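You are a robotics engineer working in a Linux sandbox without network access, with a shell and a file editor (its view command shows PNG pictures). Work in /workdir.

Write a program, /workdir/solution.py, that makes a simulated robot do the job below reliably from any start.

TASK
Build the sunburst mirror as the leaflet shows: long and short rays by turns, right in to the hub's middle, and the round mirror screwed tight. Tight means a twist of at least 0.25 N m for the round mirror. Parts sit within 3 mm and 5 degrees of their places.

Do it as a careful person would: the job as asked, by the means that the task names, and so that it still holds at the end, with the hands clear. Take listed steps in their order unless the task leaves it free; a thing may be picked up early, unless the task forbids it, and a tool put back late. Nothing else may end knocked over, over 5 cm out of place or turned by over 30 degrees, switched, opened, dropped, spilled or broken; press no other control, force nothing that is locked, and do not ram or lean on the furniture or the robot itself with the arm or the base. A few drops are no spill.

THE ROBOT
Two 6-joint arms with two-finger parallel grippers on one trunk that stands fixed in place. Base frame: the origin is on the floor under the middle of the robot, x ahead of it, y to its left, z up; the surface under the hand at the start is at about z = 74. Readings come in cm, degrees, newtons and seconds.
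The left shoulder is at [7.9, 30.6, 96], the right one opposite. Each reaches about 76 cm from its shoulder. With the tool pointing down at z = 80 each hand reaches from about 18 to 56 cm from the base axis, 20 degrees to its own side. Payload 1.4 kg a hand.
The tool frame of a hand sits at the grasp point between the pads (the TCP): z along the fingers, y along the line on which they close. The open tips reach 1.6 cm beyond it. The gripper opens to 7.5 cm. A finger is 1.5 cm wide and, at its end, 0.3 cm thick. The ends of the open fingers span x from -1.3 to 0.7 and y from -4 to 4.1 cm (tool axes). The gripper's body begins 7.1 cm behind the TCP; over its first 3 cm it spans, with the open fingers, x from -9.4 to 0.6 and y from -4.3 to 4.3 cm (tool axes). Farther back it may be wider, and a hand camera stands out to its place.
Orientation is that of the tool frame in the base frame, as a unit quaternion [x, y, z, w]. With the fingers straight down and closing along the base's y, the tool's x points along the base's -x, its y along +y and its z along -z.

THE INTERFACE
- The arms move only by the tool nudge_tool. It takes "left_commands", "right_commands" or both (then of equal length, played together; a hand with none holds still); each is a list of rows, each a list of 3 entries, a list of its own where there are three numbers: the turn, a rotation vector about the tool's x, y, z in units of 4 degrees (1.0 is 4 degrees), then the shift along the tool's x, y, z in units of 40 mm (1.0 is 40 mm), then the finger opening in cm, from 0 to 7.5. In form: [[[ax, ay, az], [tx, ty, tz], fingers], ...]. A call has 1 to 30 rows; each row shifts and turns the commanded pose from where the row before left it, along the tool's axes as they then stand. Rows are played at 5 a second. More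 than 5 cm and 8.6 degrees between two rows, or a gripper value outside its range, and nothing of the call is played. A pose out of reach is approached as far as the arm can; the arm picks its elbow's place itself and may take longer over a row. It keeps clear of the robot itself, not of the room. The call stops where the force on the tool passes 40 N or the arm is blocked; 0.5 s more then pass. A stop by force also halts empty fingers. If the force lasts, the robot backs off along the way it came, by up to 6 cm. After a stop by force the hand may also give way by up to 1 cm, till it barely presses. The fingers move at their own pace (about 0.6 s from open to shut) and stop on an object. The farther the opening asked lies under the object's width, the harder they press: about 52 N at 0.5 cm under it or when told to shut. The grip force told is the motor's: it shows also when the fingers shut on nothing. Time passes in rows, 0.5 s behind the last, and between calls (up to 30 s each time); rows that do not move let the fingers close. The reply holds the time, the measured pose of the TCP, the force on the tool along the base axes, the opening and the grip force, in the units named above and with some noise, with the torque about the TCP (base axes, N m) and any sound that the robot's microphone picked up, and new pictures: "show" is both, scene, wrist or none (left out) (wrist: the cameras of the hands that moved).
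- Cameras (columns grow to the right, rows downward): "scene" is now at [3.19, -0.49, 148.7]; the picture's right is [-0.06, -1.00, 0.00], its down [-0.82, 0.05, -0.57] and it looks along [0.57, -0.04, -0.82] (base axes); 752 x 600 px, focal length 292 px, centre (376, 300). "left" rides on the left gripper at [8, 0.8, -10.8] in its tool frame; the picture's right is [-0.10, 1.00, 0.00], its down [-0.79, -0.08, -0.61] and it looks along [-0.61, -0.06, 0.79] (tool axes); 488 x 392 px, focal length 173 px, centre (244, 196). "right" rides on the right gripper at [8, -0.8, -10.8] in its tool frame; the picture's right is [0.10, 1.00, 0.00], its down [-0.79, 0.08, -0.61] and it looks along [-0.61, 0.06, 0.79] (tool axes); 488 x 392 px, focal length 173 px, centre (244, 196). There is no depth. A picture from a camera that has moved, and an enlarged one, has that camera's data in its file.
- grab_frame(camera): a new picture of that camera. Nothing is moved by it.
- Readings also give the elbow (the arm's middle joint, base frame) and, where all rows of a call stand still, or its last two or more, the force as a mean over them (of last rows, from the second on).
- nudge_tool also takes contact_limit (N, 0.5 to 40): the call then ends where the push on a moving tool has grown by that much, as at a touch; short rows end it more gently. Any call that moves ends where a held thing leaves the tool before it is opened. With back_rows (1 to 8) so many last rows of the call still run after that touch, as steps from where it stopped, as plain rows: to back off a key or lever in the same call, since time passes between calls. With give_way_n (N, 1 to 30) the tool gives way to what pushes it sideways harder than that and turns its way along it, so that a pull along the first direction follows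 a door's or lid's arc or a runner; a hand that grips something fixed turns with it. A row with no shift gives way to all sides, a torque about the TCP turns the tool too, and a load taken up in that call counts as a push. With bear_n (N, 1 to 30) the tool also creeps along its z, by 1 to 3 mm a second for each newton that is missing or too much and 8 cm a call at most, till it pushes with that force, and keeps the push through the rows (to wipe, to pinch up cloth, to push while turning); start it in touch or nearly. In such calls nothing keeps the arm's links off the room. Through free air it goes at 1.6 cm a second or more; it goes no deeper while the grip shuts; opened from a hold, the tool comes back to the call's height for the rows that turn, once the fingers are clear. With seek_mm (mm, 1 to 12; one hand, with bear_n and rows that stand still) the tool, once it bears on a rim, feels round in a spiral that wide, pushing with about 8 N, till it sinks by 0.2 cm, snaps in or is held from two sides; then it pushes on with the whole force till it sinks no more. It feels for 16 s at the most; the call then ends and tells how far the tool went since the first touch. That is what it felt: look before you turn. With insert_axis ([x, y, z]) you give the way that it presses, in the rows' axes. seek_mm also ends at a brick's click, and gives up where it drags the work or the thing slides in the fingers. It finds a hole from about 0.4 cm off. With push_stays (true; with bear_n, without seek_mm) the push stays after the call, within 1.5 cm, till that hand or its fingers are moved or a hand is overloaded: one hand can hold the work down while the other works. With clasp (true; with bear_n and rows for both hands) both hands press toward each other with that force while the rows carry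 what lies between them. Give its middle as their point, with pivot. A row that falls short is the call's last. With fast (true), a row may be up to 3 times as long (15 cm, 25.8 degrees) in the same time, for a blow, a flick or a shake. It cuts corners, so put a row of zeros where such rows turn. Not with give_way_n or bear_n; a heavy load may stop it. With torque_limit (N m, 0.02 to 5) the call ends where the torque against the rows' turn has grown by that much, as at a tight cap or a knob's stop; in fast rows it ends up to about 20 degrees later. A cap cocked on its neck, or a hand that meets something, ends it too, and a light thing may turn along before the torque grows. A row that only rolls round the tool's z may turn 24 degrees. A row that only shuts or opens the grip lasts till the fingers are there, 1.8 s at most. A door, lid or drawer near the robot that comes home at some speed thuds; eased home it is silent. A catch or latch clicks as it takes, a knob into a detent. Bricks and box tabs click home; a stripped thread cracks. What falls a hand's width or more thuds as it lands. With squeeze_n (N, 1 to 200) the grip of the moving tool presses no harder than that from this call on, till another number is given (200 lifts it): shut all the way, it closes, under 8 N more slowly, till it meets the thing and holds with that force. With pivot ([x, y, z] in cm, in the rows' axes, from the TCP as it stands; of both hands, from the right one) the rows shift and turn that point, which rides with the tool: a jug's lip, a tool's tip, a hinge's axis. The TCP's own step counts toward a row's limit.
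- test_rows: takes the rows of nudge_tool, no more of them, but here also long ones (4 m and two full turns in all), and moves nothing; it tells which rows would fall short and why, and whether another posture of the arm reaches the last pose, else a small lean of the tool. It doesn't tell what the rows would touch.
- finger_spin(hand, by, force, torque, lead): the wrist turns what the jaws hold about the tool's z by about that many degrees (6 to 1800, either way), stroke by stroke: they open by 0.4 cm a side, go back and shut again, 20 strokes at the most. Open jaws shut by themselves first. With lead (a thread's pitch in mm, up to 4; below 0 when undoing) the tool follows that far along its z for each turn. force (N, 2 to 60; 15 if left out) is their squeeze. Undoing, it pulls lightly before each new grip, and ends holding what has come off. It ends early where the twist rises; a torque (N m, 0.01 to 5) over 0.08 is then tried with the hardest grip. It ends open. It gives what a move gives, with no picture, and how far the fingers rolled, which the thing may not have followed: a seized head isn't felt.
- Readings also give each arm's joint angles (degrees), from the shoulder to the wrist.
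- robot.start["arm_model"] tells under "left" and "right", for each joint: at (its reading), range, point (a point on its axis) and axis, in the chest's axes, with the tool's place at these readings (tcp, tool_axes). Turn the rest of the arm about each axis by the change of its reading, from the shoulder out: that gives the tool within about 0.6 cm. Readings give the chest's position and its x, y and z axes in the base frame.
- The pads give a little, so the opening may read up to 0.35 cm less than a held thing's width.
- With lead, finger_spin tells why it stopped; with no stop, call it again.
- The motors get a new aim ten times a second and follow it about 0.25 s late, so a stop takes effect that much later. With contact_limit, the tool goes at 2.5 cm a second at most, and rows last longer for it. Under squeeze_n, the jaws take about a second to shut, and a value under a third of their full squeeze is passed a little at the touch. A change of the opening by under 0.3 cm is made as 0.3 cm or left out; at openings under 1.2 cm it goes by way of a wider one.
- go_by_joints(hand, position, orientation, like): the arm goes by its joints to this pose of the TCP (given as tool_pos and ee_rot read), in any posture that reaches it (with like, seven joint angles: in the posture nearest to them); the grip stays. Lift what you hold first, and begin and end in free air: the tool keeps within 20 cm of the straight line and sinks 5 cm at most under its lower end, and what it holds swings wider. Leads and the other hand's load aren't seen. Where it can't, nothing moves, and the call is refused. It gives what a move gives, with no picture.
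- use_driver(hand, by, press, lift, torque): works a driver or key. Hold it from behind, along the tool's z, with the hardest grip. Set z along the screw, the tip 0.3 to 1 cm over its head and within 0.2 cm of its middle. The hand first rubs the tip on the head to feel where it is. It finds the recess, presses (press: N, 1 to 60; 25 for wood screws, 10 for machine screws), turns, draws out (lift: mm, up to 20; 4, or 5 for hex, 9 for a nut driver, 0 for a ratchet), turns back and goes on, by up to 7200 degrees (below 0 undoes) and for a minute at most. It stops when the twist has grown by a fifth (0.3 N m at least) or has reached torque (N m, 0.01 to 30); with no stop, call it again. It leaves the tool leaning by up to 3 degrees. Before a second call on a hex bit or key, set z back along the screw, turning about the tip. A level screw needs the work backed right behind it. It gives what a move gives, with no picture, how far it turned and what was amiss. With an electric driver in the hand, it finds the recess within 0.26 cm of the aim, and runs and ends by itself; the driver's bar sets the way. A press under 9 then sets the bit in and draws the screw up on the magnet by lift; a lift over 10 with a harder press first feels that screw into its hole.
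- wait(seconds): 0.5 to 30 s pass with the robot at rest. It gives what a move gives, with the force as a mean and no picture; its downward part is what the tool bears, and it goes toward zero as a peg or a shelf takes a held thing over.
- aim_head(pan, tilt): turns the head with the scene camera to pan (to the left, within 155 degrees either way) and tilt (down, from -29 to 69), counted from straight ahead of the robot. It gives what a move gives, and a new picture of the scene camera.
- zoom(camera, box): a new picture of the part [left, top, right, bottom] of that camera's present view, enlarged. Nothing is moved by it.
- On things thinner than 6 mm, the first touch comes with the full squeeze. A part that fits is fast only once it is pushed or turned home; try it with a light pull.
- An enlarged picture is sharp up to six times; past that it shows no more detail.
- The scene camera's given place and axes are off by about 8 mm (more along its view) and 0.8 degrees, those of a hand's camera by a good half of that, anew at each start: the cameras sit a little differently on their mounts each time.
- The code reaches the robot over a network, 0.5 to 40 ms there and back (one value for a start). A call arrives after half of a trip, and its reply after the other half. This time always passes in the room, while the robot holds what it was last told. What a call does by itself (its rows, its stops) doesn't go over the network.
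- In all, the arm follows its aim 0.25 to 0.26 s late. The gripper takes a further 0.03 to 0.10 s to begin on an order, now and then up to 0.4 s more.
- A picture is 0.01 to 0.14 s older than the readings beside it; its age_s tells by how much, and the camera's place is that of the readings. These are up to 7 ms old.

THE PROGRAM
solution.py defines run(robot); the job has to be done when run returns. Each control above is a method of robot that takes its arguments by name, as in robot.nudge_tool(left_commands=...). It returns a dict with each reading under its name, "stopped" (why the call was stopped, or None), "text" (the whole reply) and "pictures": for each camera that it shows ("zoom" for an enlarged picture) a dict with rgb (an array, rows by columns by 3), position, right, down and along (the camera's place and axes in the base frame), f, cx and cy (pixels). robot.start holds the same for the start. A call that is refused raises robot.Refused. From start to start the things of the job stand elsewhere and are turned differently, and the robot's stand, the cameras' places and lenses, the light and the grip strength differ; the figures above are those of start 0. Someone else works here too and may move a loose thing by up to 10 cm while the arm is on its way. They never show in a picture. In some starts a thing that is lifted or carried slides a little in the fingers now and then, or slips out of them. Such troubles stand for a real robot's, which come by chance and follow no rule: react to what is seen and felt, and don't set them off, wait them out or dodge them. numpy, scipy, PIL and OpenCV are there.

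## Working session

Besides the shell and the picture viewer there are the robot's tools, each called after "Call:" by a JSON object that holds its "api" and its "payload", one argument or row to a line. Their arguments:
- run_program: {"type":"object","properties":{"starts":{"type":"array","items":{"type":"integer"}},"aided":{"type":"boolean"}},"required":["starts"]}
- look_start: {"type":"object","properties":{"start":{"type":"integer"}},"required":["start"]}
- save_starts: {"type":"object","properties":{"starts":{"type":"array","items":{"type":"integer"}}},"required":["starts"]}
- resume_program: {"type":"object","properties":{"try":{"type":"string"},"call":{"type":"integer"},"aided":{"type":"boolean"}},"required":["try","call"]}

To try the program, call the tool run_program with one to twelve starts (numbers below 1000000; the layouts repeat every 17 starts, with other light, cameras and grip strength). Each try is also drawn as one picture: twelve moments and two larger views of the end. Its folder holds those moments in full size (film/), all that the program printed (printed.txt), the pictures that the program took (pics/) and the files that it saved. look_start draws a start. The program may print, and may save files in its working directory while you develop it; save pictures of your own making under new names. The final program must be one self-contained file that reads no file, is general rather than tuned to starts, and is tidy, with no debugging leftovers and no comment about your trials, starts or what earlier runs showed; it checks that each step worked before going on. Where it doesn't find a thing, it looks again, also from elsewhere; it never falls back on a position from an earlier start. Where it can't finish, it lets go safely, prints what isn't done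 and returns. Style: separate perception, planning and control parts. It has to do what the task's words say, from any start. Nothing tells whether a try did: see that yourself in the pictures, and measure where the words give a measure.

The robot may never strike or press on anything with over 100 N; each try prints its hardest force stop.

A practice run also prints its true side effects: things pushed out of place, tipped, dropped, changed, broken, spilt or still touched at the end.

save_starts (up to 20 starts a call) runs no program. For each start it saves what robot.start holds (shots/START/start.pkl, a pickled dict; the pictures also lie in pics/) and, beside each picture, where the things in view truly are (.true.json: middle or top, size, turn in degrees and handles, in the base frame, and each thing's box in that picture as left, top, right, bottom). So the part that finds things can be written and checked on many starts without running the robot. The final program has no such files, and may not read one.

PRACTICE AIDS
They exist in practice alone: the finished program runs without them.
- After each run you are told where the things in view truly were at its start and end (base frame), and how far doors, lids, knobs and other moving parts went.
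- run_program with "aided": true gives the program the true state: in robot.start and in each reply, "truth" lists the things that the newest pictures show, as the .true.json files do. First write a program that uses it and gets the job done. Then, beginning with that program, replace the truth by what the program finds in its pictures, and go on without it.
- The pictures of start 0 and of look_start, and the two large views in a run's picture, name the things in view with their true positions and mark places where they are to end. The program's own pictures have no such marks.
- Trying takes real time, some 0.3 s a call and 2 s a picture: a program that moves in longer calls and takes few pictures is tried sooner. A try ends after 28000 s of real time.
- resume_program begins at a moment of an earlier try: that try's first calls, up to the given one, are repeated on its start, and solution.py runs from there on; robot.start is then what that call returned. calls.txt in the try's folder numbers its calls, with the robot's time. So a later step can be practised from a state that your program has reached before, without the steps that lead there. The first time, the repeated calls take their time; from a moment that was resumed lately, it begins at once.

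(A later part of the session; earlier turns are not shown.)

```bash
cd /workdir/dev; cat p1_base.py p2_fit.py
```

```text
"""Builds the sunburst mirror: long rays, short rays, pearl plate, round mirror.

Lengths are in cm and angles in degrees. A pose is a 4 x 4 matrix.
"""
import copy
import itertools
import math

import cv2
import numpy as np
from scipy.optimize import linear_sum_assignment
from scipy.spatial.transform import Rotation

# ---------------------------------------------------------------------------
# Geometry
# ---------------------------------------------------------------------------


def unit(v):
    v = np.asarray(v, float)
    return v / np.maximum(np.linalg.norm(v, axis=-1, keepdims=True), 1e-12)


def norm(v):
    return float(np.linalg.norm(v))


def sind(a):
    return math.sin(math.radians(a))


def cosd(a):
    return math.cos(math.radians(a))


def wrap(a, period=360.0):
    return (a + period / 2) % period - period / 2


def bearing(v):
    return math.degrees(math.atan2(v[1], v[0]))


def heading(a):
    return np.array([cosd(a), sind(a), 0.0])


def shift(x=0.0, y=0.0, z=0.0):
    pose = np.eye(4)
    pose[:3, 3] = x, y, z
    return pose


def turn(x=0.0, y=0.0, z=0.0):
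    """Pose that turns by the rotation vector (x, y, z)."""
    pose = np.eye(4)
    pose[:3, :3] = cv2.Rodrigues(np.radians([float(x), float(y), float(z)]))[0]
    return pose


def inverse(pose):
    back = np.eye(4)
    back[:3, :3] = pose[:3, :3].T
    back[:3, 3] = -pose[:3, :3].T @ pose[:3, 3]
    return back


def carry(pose, points):
    return np.asarray(points, float) @ pose[:3, :3].T + pose[:3, 3]


def twist(pose):
    """Shift and rotation vector of a pose as six numbers."""
    return np.concatenate([pose[:3, 3], Rotation.from_matrix(pose[:3, :3]).as_rotvec(degrees=True)])


def from_twist(six):
    return shift(*six[:3]) @ turn(*six[3:])


def place_of(pose):
    return pose[:3, 3]


def yaw_of(pose):
    return bearing(pose[:3, 0])


def tilt_of(pose):
    return math.degrees(math.acos(min(1.0, abs(pose[2, 2]))))


def flat_distance(a, b):
    return math.hypot(a[0] - b[0], a[1] - b[1])


def ring(radius, height, count, phase=0.0):
    a = np.radians(phase) + np.arange(count) * 2 * np.pi / count
    return np.stack([radius * np.cos(a), radius * np.sin(a), np.full(count, float(height))], 1)


# ---------------------------------------------------------------------------
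# Perception: pictures and edge models
# ---------------------------------------------------------------------------

TABLE = 74.0
SLOTS = 14
SLOT_STEP = 360.0 / SLOTS
SLOT_FLOOR, TOOTH_TOP, SLOT_HALF = 0.6, 1.44, 0.64
BOSS_RADIUS, BOSS_TOP, HUB_RADIUS, STUD_TOP = 3.8, 1.66, 6.8, 3.3
BAR_HALF, BALL = 0.6, 1.2
PLATE_SEAT, PLATE_FLOOR = 1.8, 0.2
RAY_LENGTH = {"long": 12.2, "short": 8.8}

ANY, DARK, BRIGHT = 0, 1, -1


class View:
    """A picture and the pose of the camera that took it."""

    def __init__(self, picture, pose):
        self.rgb = picture["rgb"]
        self.pose = pose
        self.f = picture["f"]
        self.centre = np.array([picture["cx"], picture["cy"]])
        self.size = np.array(self.rgb.shape[1::-1])
        self.eye = place_of(pose)
        self.smooth = cv2.GaussianBlur(self.rgb.astype(np.float32), (0, 0), 0.7)
        self.mask = np.zeros(self.rgb.shape[:2], np.uint8)

    def project(self, points):
        local = (np.asarray(points, float) - self.eye) @ self.pose[:3, :3]
        return self.centre + self.f * local[..., :2] / np.maximum(local[..., 2:], 0.5)

    def sight(self, pixels):
        flat = (np.asarray(pixels, float) - self.centre) / self.f
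        return unit(np.concatenate([flat, np.ones_like(flat[..., :1])], -1) @ self.pose[:3, :3].T)

    def on_level(self, pixels, height):
        sight = self.sight(pixels)
        return self.eye + sight * (height - self.eye[2]) / sight[..., 2:]

    def shows(self, pixels, margin=2.0):
        """Which pixels lie in the picture and aren't masked."""
        whole = np.clip(pixels, 0, self.size - 1).astype(int)
        return np.all((pixels > margin) & (pixels < self.size - margin), -1) & (self.mask[whole[..., 1], whole[..., 0]] == 0)

    def colours(self, pixels):
        """Smoothed colours at a grid (rows, columns, 2) of pixel positions."""
        grid = (pixels - 0.5).astype(np.float32)
        return cv2.remap(self.smooth, grid, None, cv2.INTER_LINEAR, borderMode=cv2.BORDER_REPLICATE)


def edge_table(points, along, outward, shade, weight=1.0, slack=0.012):
    """One row for each edge point: place, direction, outward side, shade inside, weight, slack."""
    ones = np.ones((len(points), 1))
    return np.hstack([points] + [column * ones for column in (along, outward, shade, weight, slack)])


def circle_edges(radius, height, count, shade, weight=1.0):
    out = ring(1.0, 0.0, count)
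    return edge_table(ring(radius, height, count), ring(1.0, 0.0, count, 90.0), out, shade, weight)


def ball_edges(centre, radius, eye, slack, count=28):
    sight = eye - centre
    far = norm(sight)
    side = unit(np.cross(sight, [0.31, 0.95, 0.02]))
    axes = np.array([side, np.cross(sight / far, side), sight / far])
    out = ring(1.0, 0.0, count) @ axes
    near = radius * radius / far
    points = centre + near * axes[2] + out * math.sqrt(radius * radius - near * near)
    return edge_table(points, ring(1.0, 0.0, count, 90.0) @ axes, out, ANY, slack=slack)


class Prism:
    """A convex body given as a stack of quadrilaterals, sampled along its edges."""

    def __init__(self, layers, spacing, shortest=0.7):
        corners = np.concatenate(layers)
        top = len(corners) - 4
        faces = [[0, 1, 2, 3], [top, top + 1, top + 2, top + 3]]
        faces += [[k + i, k + (i + 1) % 4, k + 4 + (i + 1) % 4, k + 4 + i]
                  for k in range(0, top, 4) for i in range(4)]
        sides = {}
        for face in faces:
            quad = corners[face]
            normal = unit(np.cross(quad[2] - quad[0], quad[3] - quad[1]))
            normal *= np.sign(normal @ (quad.mean(0) - corners.mean(0)))
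            for i in range(4):
                sides.setdefault(tuple(sorted((face[i], face[i - 1]))), []).append(normal)
        rows = []
        for (a, b), normals in sides.items():
            run = corners[b] - corners[a]
            if norm(run) >= shortest:
                count = max(3, round(norm(run) / spacing))
                for t in np.linspace(0.17, norm(run) - 0.17, count) / norm(run):
                    rows.append(np.r_[corners[a] + t * run, unit(run), normals[0], normals[1]])
        self.rows = np.array(rows)

    def repeated(self, poses):
        rows = self.rows.reshape(-1, 4, 3)
        self.rows = np.concatenate([rows @ p[:3, :3].T for p in poses]).reshape(-1, 12)
        return self

    def edges(self, eye, shade, crease_weight=0.0):
        points, along, first, second = np.split(self.rows, 4, 1)
        sight = unit(eye - points)
        a, b = (sight * first).sum(1), (sight * second).sum(1)
        rim = (a > 0) != (b > 0)
        table = [edge_table(points[rim], along[rim], (first + second)[rim], shade)]
        crease = (a > 0.12) & (b > 0.12)
        if crease_weight:
            table.append(edge_table(points[crease], along[crease], (first - second)[crease], ANY, crease_weight))
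        return np.concatenate(table)


def hidden_by_box(points, eye, low, high):
    """Which points lie behind or in the box from low to high, as seen from the eye."""
    run = eye - points
    run = np.where(np.abs(run) < 1e-9, 1e-9, run)
    a, b = (np.asarray(low) - points) / run, (np.asarray(high) - points) / run
    enter, leave = np.minimum(a, b).max(1), np.maximum(a, b).min(1)
    return (enter < leave) & (leave > 0) & (enter < 1)


def hidden_by_disc(points, eye, radius, height):
    run = eye - points
    cross = points + run * ((height - points[:, 2]) / run[:, 2])[:, None]
    return (points[:, 2] < height - 0.01) & (np.hypot(cross[:, 0], cross[:, 1]) < radius)


def hidden_by_ball(points, eye, centre, radius):
    sight = unit(eye - points)
    reach = np.maximum(((centre - points) * sight).sum(1), 0.0)
    return np.linalg.norm(points + sight * reach[:, None] - centre, axis=1) < radius


def slot_pose(slot):
    """Pose, in the hub's frame, of a ray that sits right in this slot."""
    return turn(z=slot * SLOT_STEP) @ shift(BOSS_RADIUS, 0.0, SLOT_FLOOR + BAR_HALF)


class RayModel:
    """A ray: the origin is the middle of its blunt end and x runs to the ball."""

    def __init__(self, kind):
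        self.kind = kind
        self.length = RAY_LENGTH[kind]
        self.bar_length = self.length - 2 * BALL + 0.2
        self.ball = np.array([self.length - BALL, 0.0, 0.0])
        square = np.array([[0, -1, -1], [0, 1, -1], [0, 1, 1], [0, -1, 1]]) * BAR_HALF
        self.bar = Prism([square, square + [self.bar_length, 0, 0]], 0.3)
        self.bulk = np.array([[x, 0.0, 0.0, 0.7, BAR_HALF] for x in np.arange(0.5, self.bar_length, 0.6)]
                             + [[*self.ball, BALL, BALL]])
        self.hull = np.concatenate([square + [x, 0, 0] for x in np.arange(0.0, self.bar_length, 1.5)]
                                   + [self.ball + BALL * np.r_[ring(1.0, 0.0, 6), [[0, 0, -1]]]])

    def hides(self, points, eye, margin=0.05):
        half = BAR_HALF + margin
        return (hidden_by_box(points, eye, [-margin, -half, -half], [self.bar_length, half, half])
                | hidden_by_ball(points, eye, self.ball, BALL + margin))

    def edges(self, eye):
        bar = self.bar.edges(eye, ANY, 0.4)
        end = bar[:, 0] < 1e-6
        bar[end, 10] = np.where(bar[end, 2] > BAR_HALF - 1e-6, 4.0, 1.0)
        bar = bar[~hidden_by_ball(bar[:, :3], eye, self.ball, BALL)]
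        facets = 0.04 if self.kind == "short" else 0.0
        ball = ball_edges(self.ball, BALL - facets, eye, 0.012 + facets)
        half = BAR_HALF + 0.1
        ball = ball[~hidden_by_box(ball[:, :3], eye, [0, -half, -half], [self.bar_length + 0.1, half, half])]
        return np.concatenate([bar, ball])


RAYS = {kind: RayModel(kind) for kind in RAY_LENGTH}


def tooth_layer(height, half_gap):
    half = SLOT_STEP / 2
    spread = [(r, s * (r * sind(half) - half_gap) / cosd(half)) for r, s in ((3.9, -1), (6.7, -1), (6.7, 1), (3.9, 1))]
    return np.array([[x, y, height] for x, y in spread])


class DiscModel:
    """A round part: the origin is under its middle, the outline gives its height over the radius."""

    def __init__(self, outline, circles):
        self.radii, self.heights = np.transpose(outline)
        self.radius, self.height = self.radii.max(), self.heights.max()
        self.bulk = np.array([[0.0, 0.0, 0.0, self.radius, self.height]])
        self.hull = np.concatenate([ring(self.radius, 0.0, 16), ring(self.radius / 2, 0.0, 8)])
        self.table = np.concatenate([circle_edges(r, z, max(20, round(14 * r)), ANY, w) for r, z, w in circles])

    def hides(self, points, eye, margin=0.05):
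        hidden, run = np.zeros(len(points), bool), eye - points
        for level in np.linspace(0.0, self.height, 8):
            cross = points + run * ((level - points[:, 2]) / run[:, 2])[:, None]
            radius = np.hypot(cross[:, 0], cross[:, 1])
            solid = (radius < self.radius + margin) & (level < np.interp(radius, self.radii, self.heights) + 0.01)
            hidden |= solid & (level > points[:, 2] + 0.05)
        return hidden

    def edges(self, eye):
        return self.table[~self.hides(self.table[:, :3], eye, 0.0)]


PLATE = DiscModel([(0.0, PLATE_FLOOR), (5.59, PLATE_FLOOR), (5.6, 1.4), (6.6, 1.4)],
                  [(6.6, 1.4, 1.0), (5.6, 1.4, 1.0), (5.58, PLATE_FLOOR, 0.5), (6.6, 0.0, 0.5), (0.55, PLATE_FLOOR, 2.0)])
MIRROR = DiscModel([(0.0, 1.6), (2.6, 1.6)], [(2.6, 1.5, 1.0), (2.3, 1.6, 1.0), (2.6, 0.0, 1.0)])


class HubModel:
    """The hub with the rays in its slots: the origin is under its middle and x runs along a slot."""

    teeth = Prism([tooth_layer(SLOT_FLOOR, SLOT_HALF), tooth_layer(TOOTH_TOP - 0.17, SLOT_HALF),
                   tooth_layer(TOOTH_TOP, SLOT_HALF + 0.116)], 0.45
                  ).repeated([turn(z=(k + 0.5) * SLOT_STEP) for k in range(SLOTS)])

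    bulk = np.array([[0.0, 0.0, 0.0, HUB_RADIUS, BOSS_TOP], [0.0, 0.0, 0.0, 0.5, STUD_TOP]])
    hull = ring(HUB_RADIUS, 0.0, 16)

    def __init__(self, filled=None):
        self.filled = filled or {}

    def edges(self, eye):
        teeth = self.teeth.edges(eye, DARK)
        teeth = teeth[~hidden_by_disc(teeth[:, :3], eye, BOSS_RADIUS + 0.05, BOSS_TOP)]
        side = unit([-eye[1], eye[0], 0.0])
        shaft = np.outer(np.linspace(2.1, 3.1, 5), [0, 0, 1])
        stud = [edge_table(shaft + 0.39 * out, [0, 0, 1], out, ANY, 0.5, 0.03) for out in (side, -side)]
        table = np.concatenate([teeth, circle_edges(3.66, BOSS_TOP, 56, BRIGHT, 0.5)] + stud)
        owner = np.full(len(table), -1)
        for slot, kind in self.filled.items():
            pose = slot_pose(slot)
            ray = RAYS[kind].edges(carry(inverse(pose), eye))
            outside = np.maximum(ray[:, :1] - (HUB_RADIUS - BOSS_RADIUS), 0.0)
            slack = 0.025 + 0.01 * outside + 0.08 * (np.abs(ray[:, 3:4]) < 0.999)
            keep = (ray[:, 0] > 0.4) & ((outside[:, 0] > 0.5) | (ray[:, 2] > 0))
            ray = edge_table(carry(pose, ray[:, :3]), ray[:, 3:6] @ pose[:3, :3].T, ray[:, 6:9] @ pose[:3, :3].T,
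                             ANY, ray[:, 10:11] * np.where(outside > 0, 0.35, 0.7), slack)[keep]
            table, owner = np.concatenate([table, ray]), np.r_[owner, np.full(len(ray), slot)]
        for slot, kind in self.filled.items():
            keep = (owner == slot) | ~shadow_of(RAYS[kind], slot_pose(slot))(table[:, :3], eye)
            table, owner = table[keep], owner[keep]
        return table


MODELS = dict(RAYS, hub=HubModel(), plate=PLATE, mirror=MIRROR)


def shadow_of(model, pose):
    """A test for the points that the part at this pose hides from an eye."""
    back = inverse(pose)
    return lambda points, eye: model.hides(carry(back, points), carry(back, eye), 0.12)


def find_edges(view, pixels, normals, shade, reach):
    """Searches along each normal for the edge; gives its offset in pixels and its contrast."""
    step = 0.5 if reach < 12 else 1.0
    count = int(reach / step) + 3
    offsets = np.arange(-count, count + 1) * step
    line = pixels[:, None] + normals[:, None] * offsets[:, None]
    side = (normals[:, ::-1] * [1.2, -1.2])[:, None]
    colour = (view.colours(line) + view.colours(line + side) + view.colours(line - side)) / 3
    change = colour[:, 4:] - colour[:, :-4]
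    level = cv2.blur(colour.mean(2), (11, 1))[:, 2:-2] + 25.0
    light = change.mean(2)
    tint = change - colour[:, 2:-2] * (light / (colour[:, 2:-2].mean(2) + 5.0))[..., None]
    free = np.sqrt(light ** 2 + 1.5 * (tint ** 2).sum(2))
    strength = np.where(shade[:, None] == ANY, free, light * shade[:, None])
    offsets = offsets[2:-2]
    peak = (strength[:, 1:-1] >= strength[:, :-2]) & (strength[:, 1:-1] > strength[:, 2:])
    merit = np.sqrt(np.maximum(strength / level, 0)) * np.exp(-0.7 * (offsets / reach) ** 2)
    best = (merit[:, 1:-1] * peak).argmax(1) + 1
    rows = np.arange(len(pixels))
    before, top, after = (strength[rows, best + k] for k in (-1, 0, 1))
    fine = np.clip(0.5 * (after - before) / np.maximum(2 * top - before - after, 1e-6), -0.5, 0.5)
    return offsets[best] + fine * step, top / level[rows, best] * peak[rows, best - 1]


class Fit:
    """A fitted pose, the share of edge points that were found, and its uncertainty."""

    def __init__(self, pose, support, count, spread):
        self.pose, self.support, self.count, self.spread = pose, support, count, spread


def edge_terms(view, model, pose, reach, hidden):
    """Linearised edge errors in cm for small moves of the model along its own axes."""
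    eye = carry(inverse(pose), view.eye)
    table = model.edges(eye)
    points = carry(pose, table[:, :3])
    pixels = view.project(points)
    keep = view.shows(pixels, 4.0)
    if hidden is not None:
        keep &= ~hidden(points, view.eye)
    if keep.sum() < 3:
        return None
    table, points, pixels = table[keep], points[keep], pixels[keep]
    across = unit(np.cross(table[:, 3:6], table[:, :3] - eye))
    across *= np.where((across * table[:, 6:9]).sum(1) < 0, -1.0, 1.0)[:, None]
    along = unit(view.project(points + 0.01 * table[:, 3:6] @ pose[:3, :3].T) - pixels)
    normals = along[:, ::-1] * [1, -1]
    scale = ((view.project(points + 0.01 * across @ pose[:3, :3].T) - pixels) * normals).sum(1) / 0.01
    normals *= np.sign(scale)[:, None]
    scale = np.maximum(np.abs(scale), 1e-3)
    offset, contrast = find_edges(view, pixels, normals, table[:, 9], max(2.0, reach * np.median(scale)))
    slope = np.hstack([across, np.radians(np.cross(table[:, :3], across))])
    clear = np.clip((contrast - 0.03) / 0.07, 0.0, 1.0)
    return slope, offset / scale, clear, np.hypot(0.35 / scale, table[:, 11]), table[:, 10]


def fit_pose(views, model, guess, doubt, reaches, hidden=None, pivot=(0.0, 0.0, 0.0)):
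    """Moves the model from the guess onto the edges in the views.

    doubt: how far the guess may be off along and about its axes, taken at the pivot.
    reaches: how far edges are sought in each round.
    """
    pose, centre = guess, shift(*pivot)
    prior = np.diag(1.0 / np.square(doubt))
    for reach in reaches:
        terms = [t for t in (edge_terms(v, model, pose, reach, hidden) for v in views) if t]
        if not terms:
            return Fit(guess, 0.0, 0, np.array(doubt, float))
        slope, error, clear, noise, weight = (np.concatenate(part) for part in zip(*terms))
        slope[:, 3:] -= np.radians(np.cross(pivot, slope[:, :3]))
        drift = twist(inverse(guess @ centre) @ pose @ centre)
        move = np.zeros(6)
        for width in (0.7, 0.45, 0.3, 0.2, 0.2):
            sigma = np.maximum(noise * 1.5, reach * width)
            trust = clear * weight / (1 + ((error - slope @ move) / sigma) ** 2) ** 2
            gain = trust / (4.0 * np.maximum(noise, 0.1 * reach) ** 2)
            normal = slope.T @ (slope * gain[:, None]) + prior
            move = np.linalg.solve(normal, slope.T @ (gain * error) - prior @ drift)
        pose = pose @ centre @ from_twist(move) @ inverse(centre)
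    found = (np.abs(error - slope @ move) < 2.5 * noise) & (clear > 0.15)
    return Fit(pose, float(np.average(found, weights=weight)), int(found.sum()), np.sqrt(np.diag(np.linalg.inv(normal))))


def best_fit(view, model, guesses, doubt, reaches, hidden=None, pivot=(0.0, 0.0, 0.0)):
    fits = [fit_pose([view], model, guess, doubt, reaches, hidden, pivot) for guess in guesses]
    return max(fits, key=lambda fit: fit.support * min(fit.count, 25))
```

```bash
cd /workdir/dev; cat p2b_hand.py p2c_bench.py p2d_track.py p3_kin.py p3b_calib.py
```

```text
# ---------------------------------------------------------------------------
# Perception: the hub and the hand's own fingers
# ---------------------------------------------------------------------------

FINGER_TIP = np.array([0.75, 0.15, 1.3])
FINGER_END = 1.6
PINCH = np.array([0.45, 0.0, 1.55])
FINGER = np.array([[[x, y, z] for x in xs for y in (-0.08, thick)] for z, xs, thick in (
    (FINGER_END, (0.1, 0.7), 0.35), (-0.6, (-1.7, 0.1), 1.05), (-4.6, (-5.5, -0.4), 3.3), (-7.1, (-8.0, -0.6), 3.3))])
PALM = np.array([[x, y, z] for x in (-9.4, 0.6) for y in (-4.8, 4.8) for z in (-7.1, -10.0)])


def sample(image, pixels):
    return cv2.remap(image, (pixels - 0.5).astype(np.float32), None, cv2.INTER_LINEAR,
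                     borderMode=cv2.BORDER_REPLICATE)


def hand_mask(view, tool, opening):
    """The pixels of a hand's picture that show the hand itself."""
    mask = np.zeros(view.rgb.shape[:2], np.uint8)
    finger = FINGER + [0.0, opening / 2, 0.0]
    for body in [part.reshape(-1, 3) * [1, side, 1] for part in (finger[:2], finger[1:]) for side in (1, -1)] + [PALM]:
        pixels = np.clip(view.project(carry(tool, body)), -20000, 20000)
        cv2.fillConvexPoly(mask, cv2.convexHull(pixels.astype(np.int32)), 1)
    return mask


def same_slots(hub, like):
    """The hub's pose, turned by whole slots to come nearest to the other pose."""
    return hub @ turn(z=round(yaw_of(inverse(hub) @ like) / SLOT_STEP) * SLOT_STEP)


def on_table(pose):
    return shift(pose[0, 3], pose[1, 3], TABLE) @ turn(z=yaw_of(pose))


def seek_hub(view, guess, radius, turns):
    """Coarse pose of the hub near the guess, from its dark teeth and lighter slots, and a score."""
    colour = cv2.GaussianBlur(view.rgb.astype(np.float32), (0, 0), 1.0) + 3.0
    brown = np.clip(np.log(colour[..., 0] * colour[..., 2] / colour[..., 1] ** 2), -0.35, 0.15)
    toothy = brown - 0.3 * np.log(colour.mean(2))
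    line = np.arange(-radius, radius + 0.1, 0.25)
    shifts = np.array([[x, y, 0.0] for x in line for y in line])
    best = (-1.0, guess)
    for yaw in turns:
        teeth, slots = (
            view.project(carry(guess, shifts[:, None] + np.concatenate([ring(r, z, SLOTS, a) for r in (4.9, 5.6, 6.3)])))
            for z, a in ((TOOTH_TOP, yaw + SLOT_STEP / 2), (1.2, yaw)))
        score = np.clip(sample(toothy, teeth) - sample(toothy, slots), -0.3, 0.3).mean(1)
        if score.max() > best[0]:
            best = (float(score.max()), guess @ shift(*shifts[score.argmax()]) @ turn(z=yaw))
    return best


def find_hub(view, guess, radius, filled=None):
    """The hub within the radius of the guess, however it is turned; None if it isn't seen."""
    for height in (0.0, 0.8, -0.8, 1.6, -1.6):
        coarse = seek_hub(view, shift(z=height) @ guess, radius, np.arange(-4, 5) * SLOT_STEP / 9)[1]
        fit = fit_pose([view], HubModel(filled), coarse, [1, 1, 1, 2, 2, 4], [0.5, 0.4, 0.3, 0.3, 0.2, 0.2, 0.1, 0.06, 0.06])
        if fit.support > 0.7 and fit.count > 50:
            fit.pose = same_slots(fit.pose, guess)
            return fit
    return None


def find_fingertips(views, tool, opening):
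    """Lines of sight, in the camera's axes, to both fingertips; the views share one zoom."""
    light = np.array([v.smooth.max(2) for v in views])
    backdrop = np.percentile(light, 70, axis=0)
    view, sights = views[0], []
    for side in (-1, 1):
        tip = view.project(carry(tool, (FINGER_TIP + [0, opening / 2, 0]) * [1, side, 1]))
        half = int(0.08 * view.f)
        left, top = (tip - half).astype(int)
        window = cv2.resize(backdrop[top:top + 2 * half, left:left + 2 * half], None, fx=4, fy=4,
                            interpolation=cv2.INTER_CUBIC)
        dark, bright = np.percentile(window, [2, 50])
        labels = cv2.connectedComponents((window < (dark + bright) / 2).astype(np.uint8))[1]
        rows, columns = np.nonzero(labels == np.bincount(labels[-1], minlength=2)[1:].argmax() + 1)
        if len(rows) == 0 or rows.min() == 0 or bright < 1.7 * dark:
            return None
        end = rows <= rows.min() + 0.016 * view.f
        pixel = np.array([left + (columns[end].mean() + 0.5) / 4, top + rows.min() / 4])
        sights.append(view.sight(pixel) @ view.pose[:3, :3])
    return np.array(sights)


# ---------------------------------------------------------------------------
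# Perception: what lies where on the table
# ---------------------------------------------------------------------------

CELL = 0.25
GRID_CORNER = np.array([8.0, -70.0])
GRID_SHAPE = (336, 560)


def cell_of(points):
    """Column and row of the table's grid; rows run along x and columns along y."""
    return ((np.asarray(points)[..., :2] - GRID_CORNER) / CELL)[..., ::-1]


def lookup(grid, points):
    cells = np.clip(np.round(cell_of(points)).astype(int), 0, np.array(GRID_SHAPE[::-1]) - 1)
    return grid[cells[..., 1], cells[..., 0]]


def paint(grid, centre, radius, value):
    cv2.circle(grid, np.round(4 * cell_of(centre)).astype(int).tolist(), round(4 * radius / CELL), float(value), -1, shift=2)


def grown(grid, margin):
    """The grid with its high values spread by the margin, or its low ones if that is negative."""
    size = 2 * round(abs(margin) / CELL) + 1
    disc = cv2.getStructuringElement(cv2.MORPH_ELLIPSE, (size, size))
    return cv2.dilate(grid, disc) if margin > 0 else cv2.erode(grid, disc)


class Part:
    def __init__(self, kind, pose):
        self.kind, self.pose = kind, pose

    @property
    def model(self):
        return MODELS[self.kind]


class Bench:
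    """What is known of the table: its ground, the hub with what sits on it, and the loose parts."""

    def __init__(self):
        self.ground = np.full(GRID_SHAPE, TABLE, np.float32)
        self.bare = np.zeros(GRID_SHAPE, np.uint8)
        self.hub = None
        self.filled = {}
        self.stacked = []
        self.loose = []

    def parts(self):
        seated = [Part(kind, self.hub.pose @ slot_pose(slot)) for slot, kind in self.filled.items()]
        return [self.hub] + seated + self.stacked + self.loose

    def slot_choices(self, kind):
        """The sets of free slots that this kind of ray may fill: long and short go by turns."""
        starts = {(slot + (other != kind)) % 2 for slot, other in self.filled.items()} or {0, 1}
        return [[slot for slot in range(start, SLOTS, 2) if slot not in self.filled] for start in sorted(starts)]


# ---------------------------------------------------------------------------
# Perception: close looks with a hand's camera
# ---------------------------------------------------------------------------

WIDE = (0.7, 0.5, 0.4, 0.3, 0.2, 0.1, 0.06, 0.06)
NARROW = (0.2, 0.15, 0.1, 0.06, 0.06)


def outline_points(part, margin):
    """Points round a part, to aim a camera by."""
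    points = carry(part.pose, part.model.hull)
    return np.concatenate([points + offset for offset in np.r_[np.eye(3), -np.eye(3)] * margin])


def locate_ray(view, ray, hidden=None):
    """Fits a lying ray to a close view."""
    pivot, doubt = (4.0, 0.0, 0.0), [0.7, 0.7, 0.3, 2.0, 1.5, 3.0]
    fit = fit_pose([view], ray.model, ray.pose, doubt, WIDE, hidden, pivot)
    if fit.support < 0.85:
        guesses = [ray.pose @ shift(x, y) @ turn(x=roll) for x in (0.0, -0.8, 0.8) for y in (0.0, -0.7, 0.7) for roll in (0.0, 45.0)]
        fit = best_fit(view, ray.model, guesses, doubt, WIDE, hidden, pivot)
    return fit


def locate_disc(view, part, hidden=None):
    """Fits the lying plate or mirror to a close view."""
    guesses = [shift(x, y) @ part.pose for x in (0.0, -0.7, 0.7) for y in (0.0, -0.7, 0.7)]
    return best_fit(view, part.model, guesses, [1.0, 1.0, 0.4, 1.5, 1.5, 0.01], WIDE, hidden)


def locate_held_ray(view, kind, tool, held):
    """Fits the ray in the fingers; where it doesn't fit as it was taken, it may have slid."""
    guess = tool @ held
    pivot = carry(inverse(held), PINCH - [0.0, 0.0, 0.5]) * [1, 0, 0]
    guesses = [guess @ shift(x) for x in (0.0, -0.3, 0.3)]
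    fit = best_fit(view, RAYS[kind], guesses, [0.3, 0.1, 0.1, 0.5, 0.7, 0.5], NARROW, None, pivot)
    if fit.support < 0.72:
        about = shift(*pivot)
        guesses = [guess @ about @ shift(x, 0.0, z) @ turn(y=pitch) @ inverse(about)
                   for x in (0.0, -0.6, 0.6, -1.2, 1.2) for z in (0.0, -0.4) for pitch in (0.0, -6.0, 6.0, 14.0)]
        slid = best_fit(view, RAYS[kind], guesses, [0.5, 0.1, 0.25, 1.0, 3.0, 0.5], WIDE[2:], None, pivot)
        fit = slid if slid.support > fit.support + 0.15 else fit
    return fit


def locate_held_disc(view, model, tool, held):
    """Fits the plate or the mirror in the fingers."""
    doubt = [0.3, 0.3, 0.2, 1.5, 1.5, 0.01]
    fit = fit_pose([view], model, tool @ held, doubt, (0.4, 0.3) + NARROW)
    if fit.support < 0.75:
        guesses = [tool @ shift(x, 0.0, z) @ shift(*PINCH) @ turn(y=pitch) @ shift(*-PINCH) @ held
                   for x in (0.0, -0.6, 0.6) for z in (0.0, 0.5) for pitch in (0.0, -7.0, 7.0)]
        fit = best_fit(view, model, guesses + [fit.pose], [0.5, 0.5, 0.3, 3.0, 3.0, 0.01], WIDE[1:])
    return fit


def locate_seated_ray(view, hub, slot, kind):
    """Fits a ray that should lie in this slot; it may stand off the middle."""
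    back = inverse(hub)

    def sunk(points, _):
        local = carry(back, points)
        return (np.hypot(local[:, 0], local[:, 1]) < HUB_RADIUS + 0.4) & (local[:, 2] < TOOTH_TOP)

    guesses = [hub @ slot_pose(slot) @ shift(gap) for gap in (0.0, 0.3, 0.7)]
    return best_fit(view, RAYS[kind], guesses, [0.4, 0.06, 0.04, 1.0, 0.3, 1.0], NARROW, sunk)


def locate_hub(view, pose, filled, hidden=None):
    """Fits the hub, with the rays that it holds, to a close view."""
    model = HubModel(filled)
    fit = fit_pose([view], model, pose, [0.5, 0.5, 0.2, 0.6, 0.6, 2.0], (0.5, 0.3, 0.2, 0.1, 0.06, 0.06), hidden)
    if fit.support < 0.75:
        guesses = [pose @ shift(x, y, z) for x in (0.0, -0.7, 0.7) for y in (0.0, -0.7, 0.7) for z in (-0.3, 0.3)]
        fit = best_fit(view, model, guesses + [fit.pose], [0.7, 0.7, 0.4, 1.0, 1.0, 2.0], WIDE[1:], hidden)
    return fit


def follow_hub(view, pose, filled, hidden):
    """Corrects the pose of the hub when little of it but its rays shows."""
    guesses = [pose @ shift(*offset) for offset in np.r_[np.zeros((1, 3)), ring(0.25, 0.0, 4)]]
    return best_fit(view, HubModel(filled), guesses, [0.25, 0.25, 0.08, 0.25, 0.25, 0.3], (0.25,) + NARROW, hidden)


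# ---------------------------------------------------------------------------
# Planning: the arm's kinematics and paths
# ---------------------------------------------------------------------------

SIDES = {"left": 1.0, "right": -1.0}
UPPER_ARM, FOREARM, WRIST = 26.4, math.hypot(24.5, 6.0), 7.4
FOREARM_BEND = bearing((24.5, 6.0))
HAND = turn(y=90.0) @ shift(4.395, 0.0, 16.625)
HAND_BACK = inverse(HAND)
DOWN = turn(y=180.0)
JOINT_LOW = np.array([-135.0, -70.0, 32.0, -83.0, -80.0, -113.0])
JOINT_HIGH = np.array([135.0, 105.0, 160.0, 83.0, 80.0, 113.0])


def arm_root(side):
    return np.array([6.0, 30.0 * SIDES[side], 96.0])


def to_polar(joints):
    """Swing, reach and height of the wrist, pitch, tilt and roll of the hand."""
    pitch = joints[1] + joints[2] + joints[3]
    links = ((UPPER_ARM, joints[1]), (FOREARM, joints[1] + joints[2] - FOREARM_BEND), (WRIST, pitch))
    reach = 2.0 + sum(length * sind(angle) for length, angle in links)
    height = sum(length * cosd(angle) for length, angle in links)
    return np.array([joints[0], reach, height, pitch, joints[4], joints[5]])


def from_polar(polar):
    """The joints for a polar pose. Beyond the arm's reach the elbow comes out straight."""
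    swing, reach, height, pitch, tilt, roll = polar
    r, z = reach - 2.0 - WRIST * sind(pitch), height - WRIST * cosd(pitch)
    cosine = (r * r + z * z - UPPER_ARM ** 2 - FOREARM ** 2) / (2 * UPPER_ARM * FOREARM)
    bend = math.degrees(math.acos(max(-1.0, min(1.0, cosine))))
    shoulder = bearing((z, r)) - bearing((UPPER_ARM + FOREARM * cosd(bend), FOREARM * sind(bend)))
    elbow = bend + FOREARM_BEND
    return np.array([swing, shoulder, elbow, pitch - shoulder - elbow, tilt, roll])


def tool_pose(side, joints):
    swing, reach, height, pitch, tilt, roll = to_polar(joints)
    wrist = shift(*arm_root(side)) @ turn(z=swing) @ shift(reach, 0.0, height)
    return wrist @ turn(y=pitch - 90.0) @ turn(z=tilt) @ turn(x=roll) @ HAND


def arm_joints(side, pose):
    wrist = pose @ HAND_BACK
    offset = place_of(wrist) - arm_root(side)
    swing = bearing(offset)
    axes = turn(z=-swing) @ wrist
    pitch = (bearing((axes[0, 0], -axes[2, 0])) + 90.0) % 360.0
    tilt = math.degrees(math.asin(max(-1.0, min(1.0, axes[1, 0]))))
    roll = bearing((axes[1, 1], -axes[1, 2]))
    return from_polar([swing, math.hypot(offset[0], offset[1]), offset[2], pitch, tilt, roll])


def elbow_place(side, joints):
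    reach = 2.0 + UPPER_ARM * sind(joints[1])
    return arm_root(side) + reach * heading(joints[0]) + [0.0, 0.0, UPPER_ARM * cosd(joints[1])]


def joint_room(joints):
    """Degrees left to the nearest joint limit; negative if the pose can't be taken."""
    return float(np.minimum(joints - JOINT_LOW, JOINT_HIGH - joints).min())


def slopes(function, values, step=0.01):
    """A function's value and its derivatives by each of the values."""
    base = function(values)
    return base, np.array([function(values + step * e) - base for e in np.eye(len(values))]).T / step


def read_joints(side, reply):
    """The joint readings, refined with the finer readings of tool and elbow."""
    told, sign = reply[side + "_joint angles"], -SIDES[side]
    rough = np.array([sign * told[0], told[1], told[3], told[4], sign * (90.0 - told[5]), sign * told[6]])
    tool = shift(*reply[side + "_tool_pos"])
    tool[:3, :3] = Rotation.from_quat(reply[side + "_ee_rot"]).as_matrix()

    def misfit(joints):
        off = twist(inverse(tool) @ tool_pose(side, joints))
        elbow = elbow_place(side, joints) - reply[side + "_elbow"]
        return np.r_[(joints - rough) / 0.03, off[:3] / 0.01, off[3:] / 0.04, elbow / 0.01]

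    error, slope = slopes(misfit, rough)
    return rough - np.linalg.lstsq(slope, error, rcond=None)[0]


def eased(count):
    """Shares of a way for so many rows, starting and ending slowly."""
    speed = np.minimum(np.minimum(np.arange(count), np.arange(count)[::-1]) + 1.0, 3.0)
    return np.cumsum(speed) / speed.sum()


def sampled(side, joints_at, pace):
    """Joints along a way, at most pace cm and twice as many degrees apart."""
    poses = [tool_pose(side, joints_at(t)) for t in np.linspace(0.0, 1.0, 9)]
    steps = [twist(inverse(a) @ b) for a, b in zip(poses, poses[1:])]
    rows = 8 * max(max(norm(s[:3]), norm(s[3:]) / 2.1) for s in steps) / pace
    return [joints_at(t) for t in eased(math.ceil(rows + min(rows, 2.0)) or 1)]


def swing_path(side, start, goal, pace):
    a, b = to_polar(start), to_polar(goal)
    return sampled(side, lambda t: from_polar(a + t * (b - a)), pace)


def straight_path(side, start, goal, pace, pivot=(0.0, 0.0, 0.0)):
    """The pivot, a point of the tool, goes straight while the tool turns evenly about it."""
    a, b = (tool_pose(side, joints) @ shift(*pivot) for joints in (start, goal))
    run, spin = place_of(b) - place_of(a), twist(inverse(a) @ b)[3:]
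    back = inverse(shift(*pivot))
    return sampled(side, lambda t: arm_joints(side, shift(*run * t) @ a @ turn(*spin * t) @ back), pace)


def camera_pose(picture):
    pose = shift(*picture["position"])
    axes = np.array([picture["right"], picture["down"], picture["along"]]).T
    pose[:3, :3] = Rotation.from_matrix(axes).as_matrix()
    return pose


# ---------------------------------------------------------------------------
# Perception: where the arms and cameras truly are
# ---------------------------------------------------------------------------


class Calibration:
    """The errors of arms and cameras, found from pictures of the hub and the fingertips.

    The unknowns are joint offsets and base pose of each arm, the mount of each
    camera, and place and turn of the hub for each spell in which it lay still.
    """

    OFFSETS = {"left": slice(0, 6), "right": slice(6, 12)}
    BASES = {"left": slice(12, 18), "right": slice(18, 24)}
    MOUNTS = {"left": slice(24, 30), "right": slice(30, 36), "scene": slice(36, 42)}
    DOUBT = np.r_[[2.0] * 12, ([0.4] * 3 + [0.7] * 3) * 2, [0.35] * 12, 0.5, 0.5, 0.8, [0.5] * 3]

    def __init__(self, told):
        self.told = told
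        self.values = np.zeros(len(self.DOUBT))
        self.spells = 0
        self.sightings = []
        self.tips = {}

    def offsets(self, side):
        return self.values[self.OFFSETS[side]]

    def base(self, side):
        root = shift(*arm_root(side))
        return root @ from_twist(self.values[self.BASES[side]]) @ inverse(root)

    def tool(self, side, joints):
        """The true pose of the tool at these joint readings."""
        return self.base(side) @ tool_pose(side, joints + self.offsets(side))

    def joints(self, side, pose):
        """The joint readings at which the tool truly has this pose."""
        return arm_joints(side, inverse(self.base(side)) @ pose) - self.offsets(side)

    def mount(self, camera):
        return self.told[camera] @ from_twist(self.values[self.MOUNTS[camera]])

    def camera(self, camera, joints=None):
        return self.mount(camera) if camera == "scene" else self.tool(camera, joints) @ self.mount(camera)

    def hub(self, spell=-1):
        x, y, yaw = self.values[len(self.DOUBT):].reshape(-1, 3)[spell]
        return shift(x, y, TABLE) @ turn(z=yaw)

    def begin_spell(self, hub):
        self.values = np.r_[self.values, hub[:2, 3], yaw_of(hub)]
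        self.spells += 1

    def add(self, camera, joints, view, fit):
        noise = np.hypot(fit.spread, [0.06, 0.06, 0.06, 0.2, 0.2, 0.2])
        self.sightings.append((camera, joints, inverse(view.pose) @ fit.pose, noise, self.spells - 1))

    def misfits(self, values):
        trial = copy.copy(self)
        trial.values = values
        rows = [values[:len(self.DOUBT)] / self.DOUBT]
        for camera, joints, seen, noise, spell in self.sightings:
            hub = trial.hub(spell)
            rows.append(twist(inverse(same_slots(trial.camera(camera, joints) @ seen, hub)) @ hub) / noise)
        for side, (sights, opening) in self.tips.items():
            tips = (FINGER_TIP + [0, opening / 2, 0]) * [[1, -1, 1], [1, 1, 1]]
            rows.append(np.ravel(unit(carry(inverse(trial.mount(side)), tips)) - sights) / 0.002)
        return np.concatenate(rows)

    def solve(self):
        for _ in range(2):
            error, slope = slopes(self.misfits, self.values)
            step = np.zeros(len(self.values))
            trust = np.ones(len(error))
            for _ in range(6):
                step = np.linalg.lstsq(slope * trust[:, None], -error * trust, rcond=None)[0]
                trust = 1.0 / np.sqrt(1.0 + ((error + slope @ step) / 3.0) ** 2)
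                trust[:len(self.DOUBT)] = 1.0
            self.values = self.values + step
```

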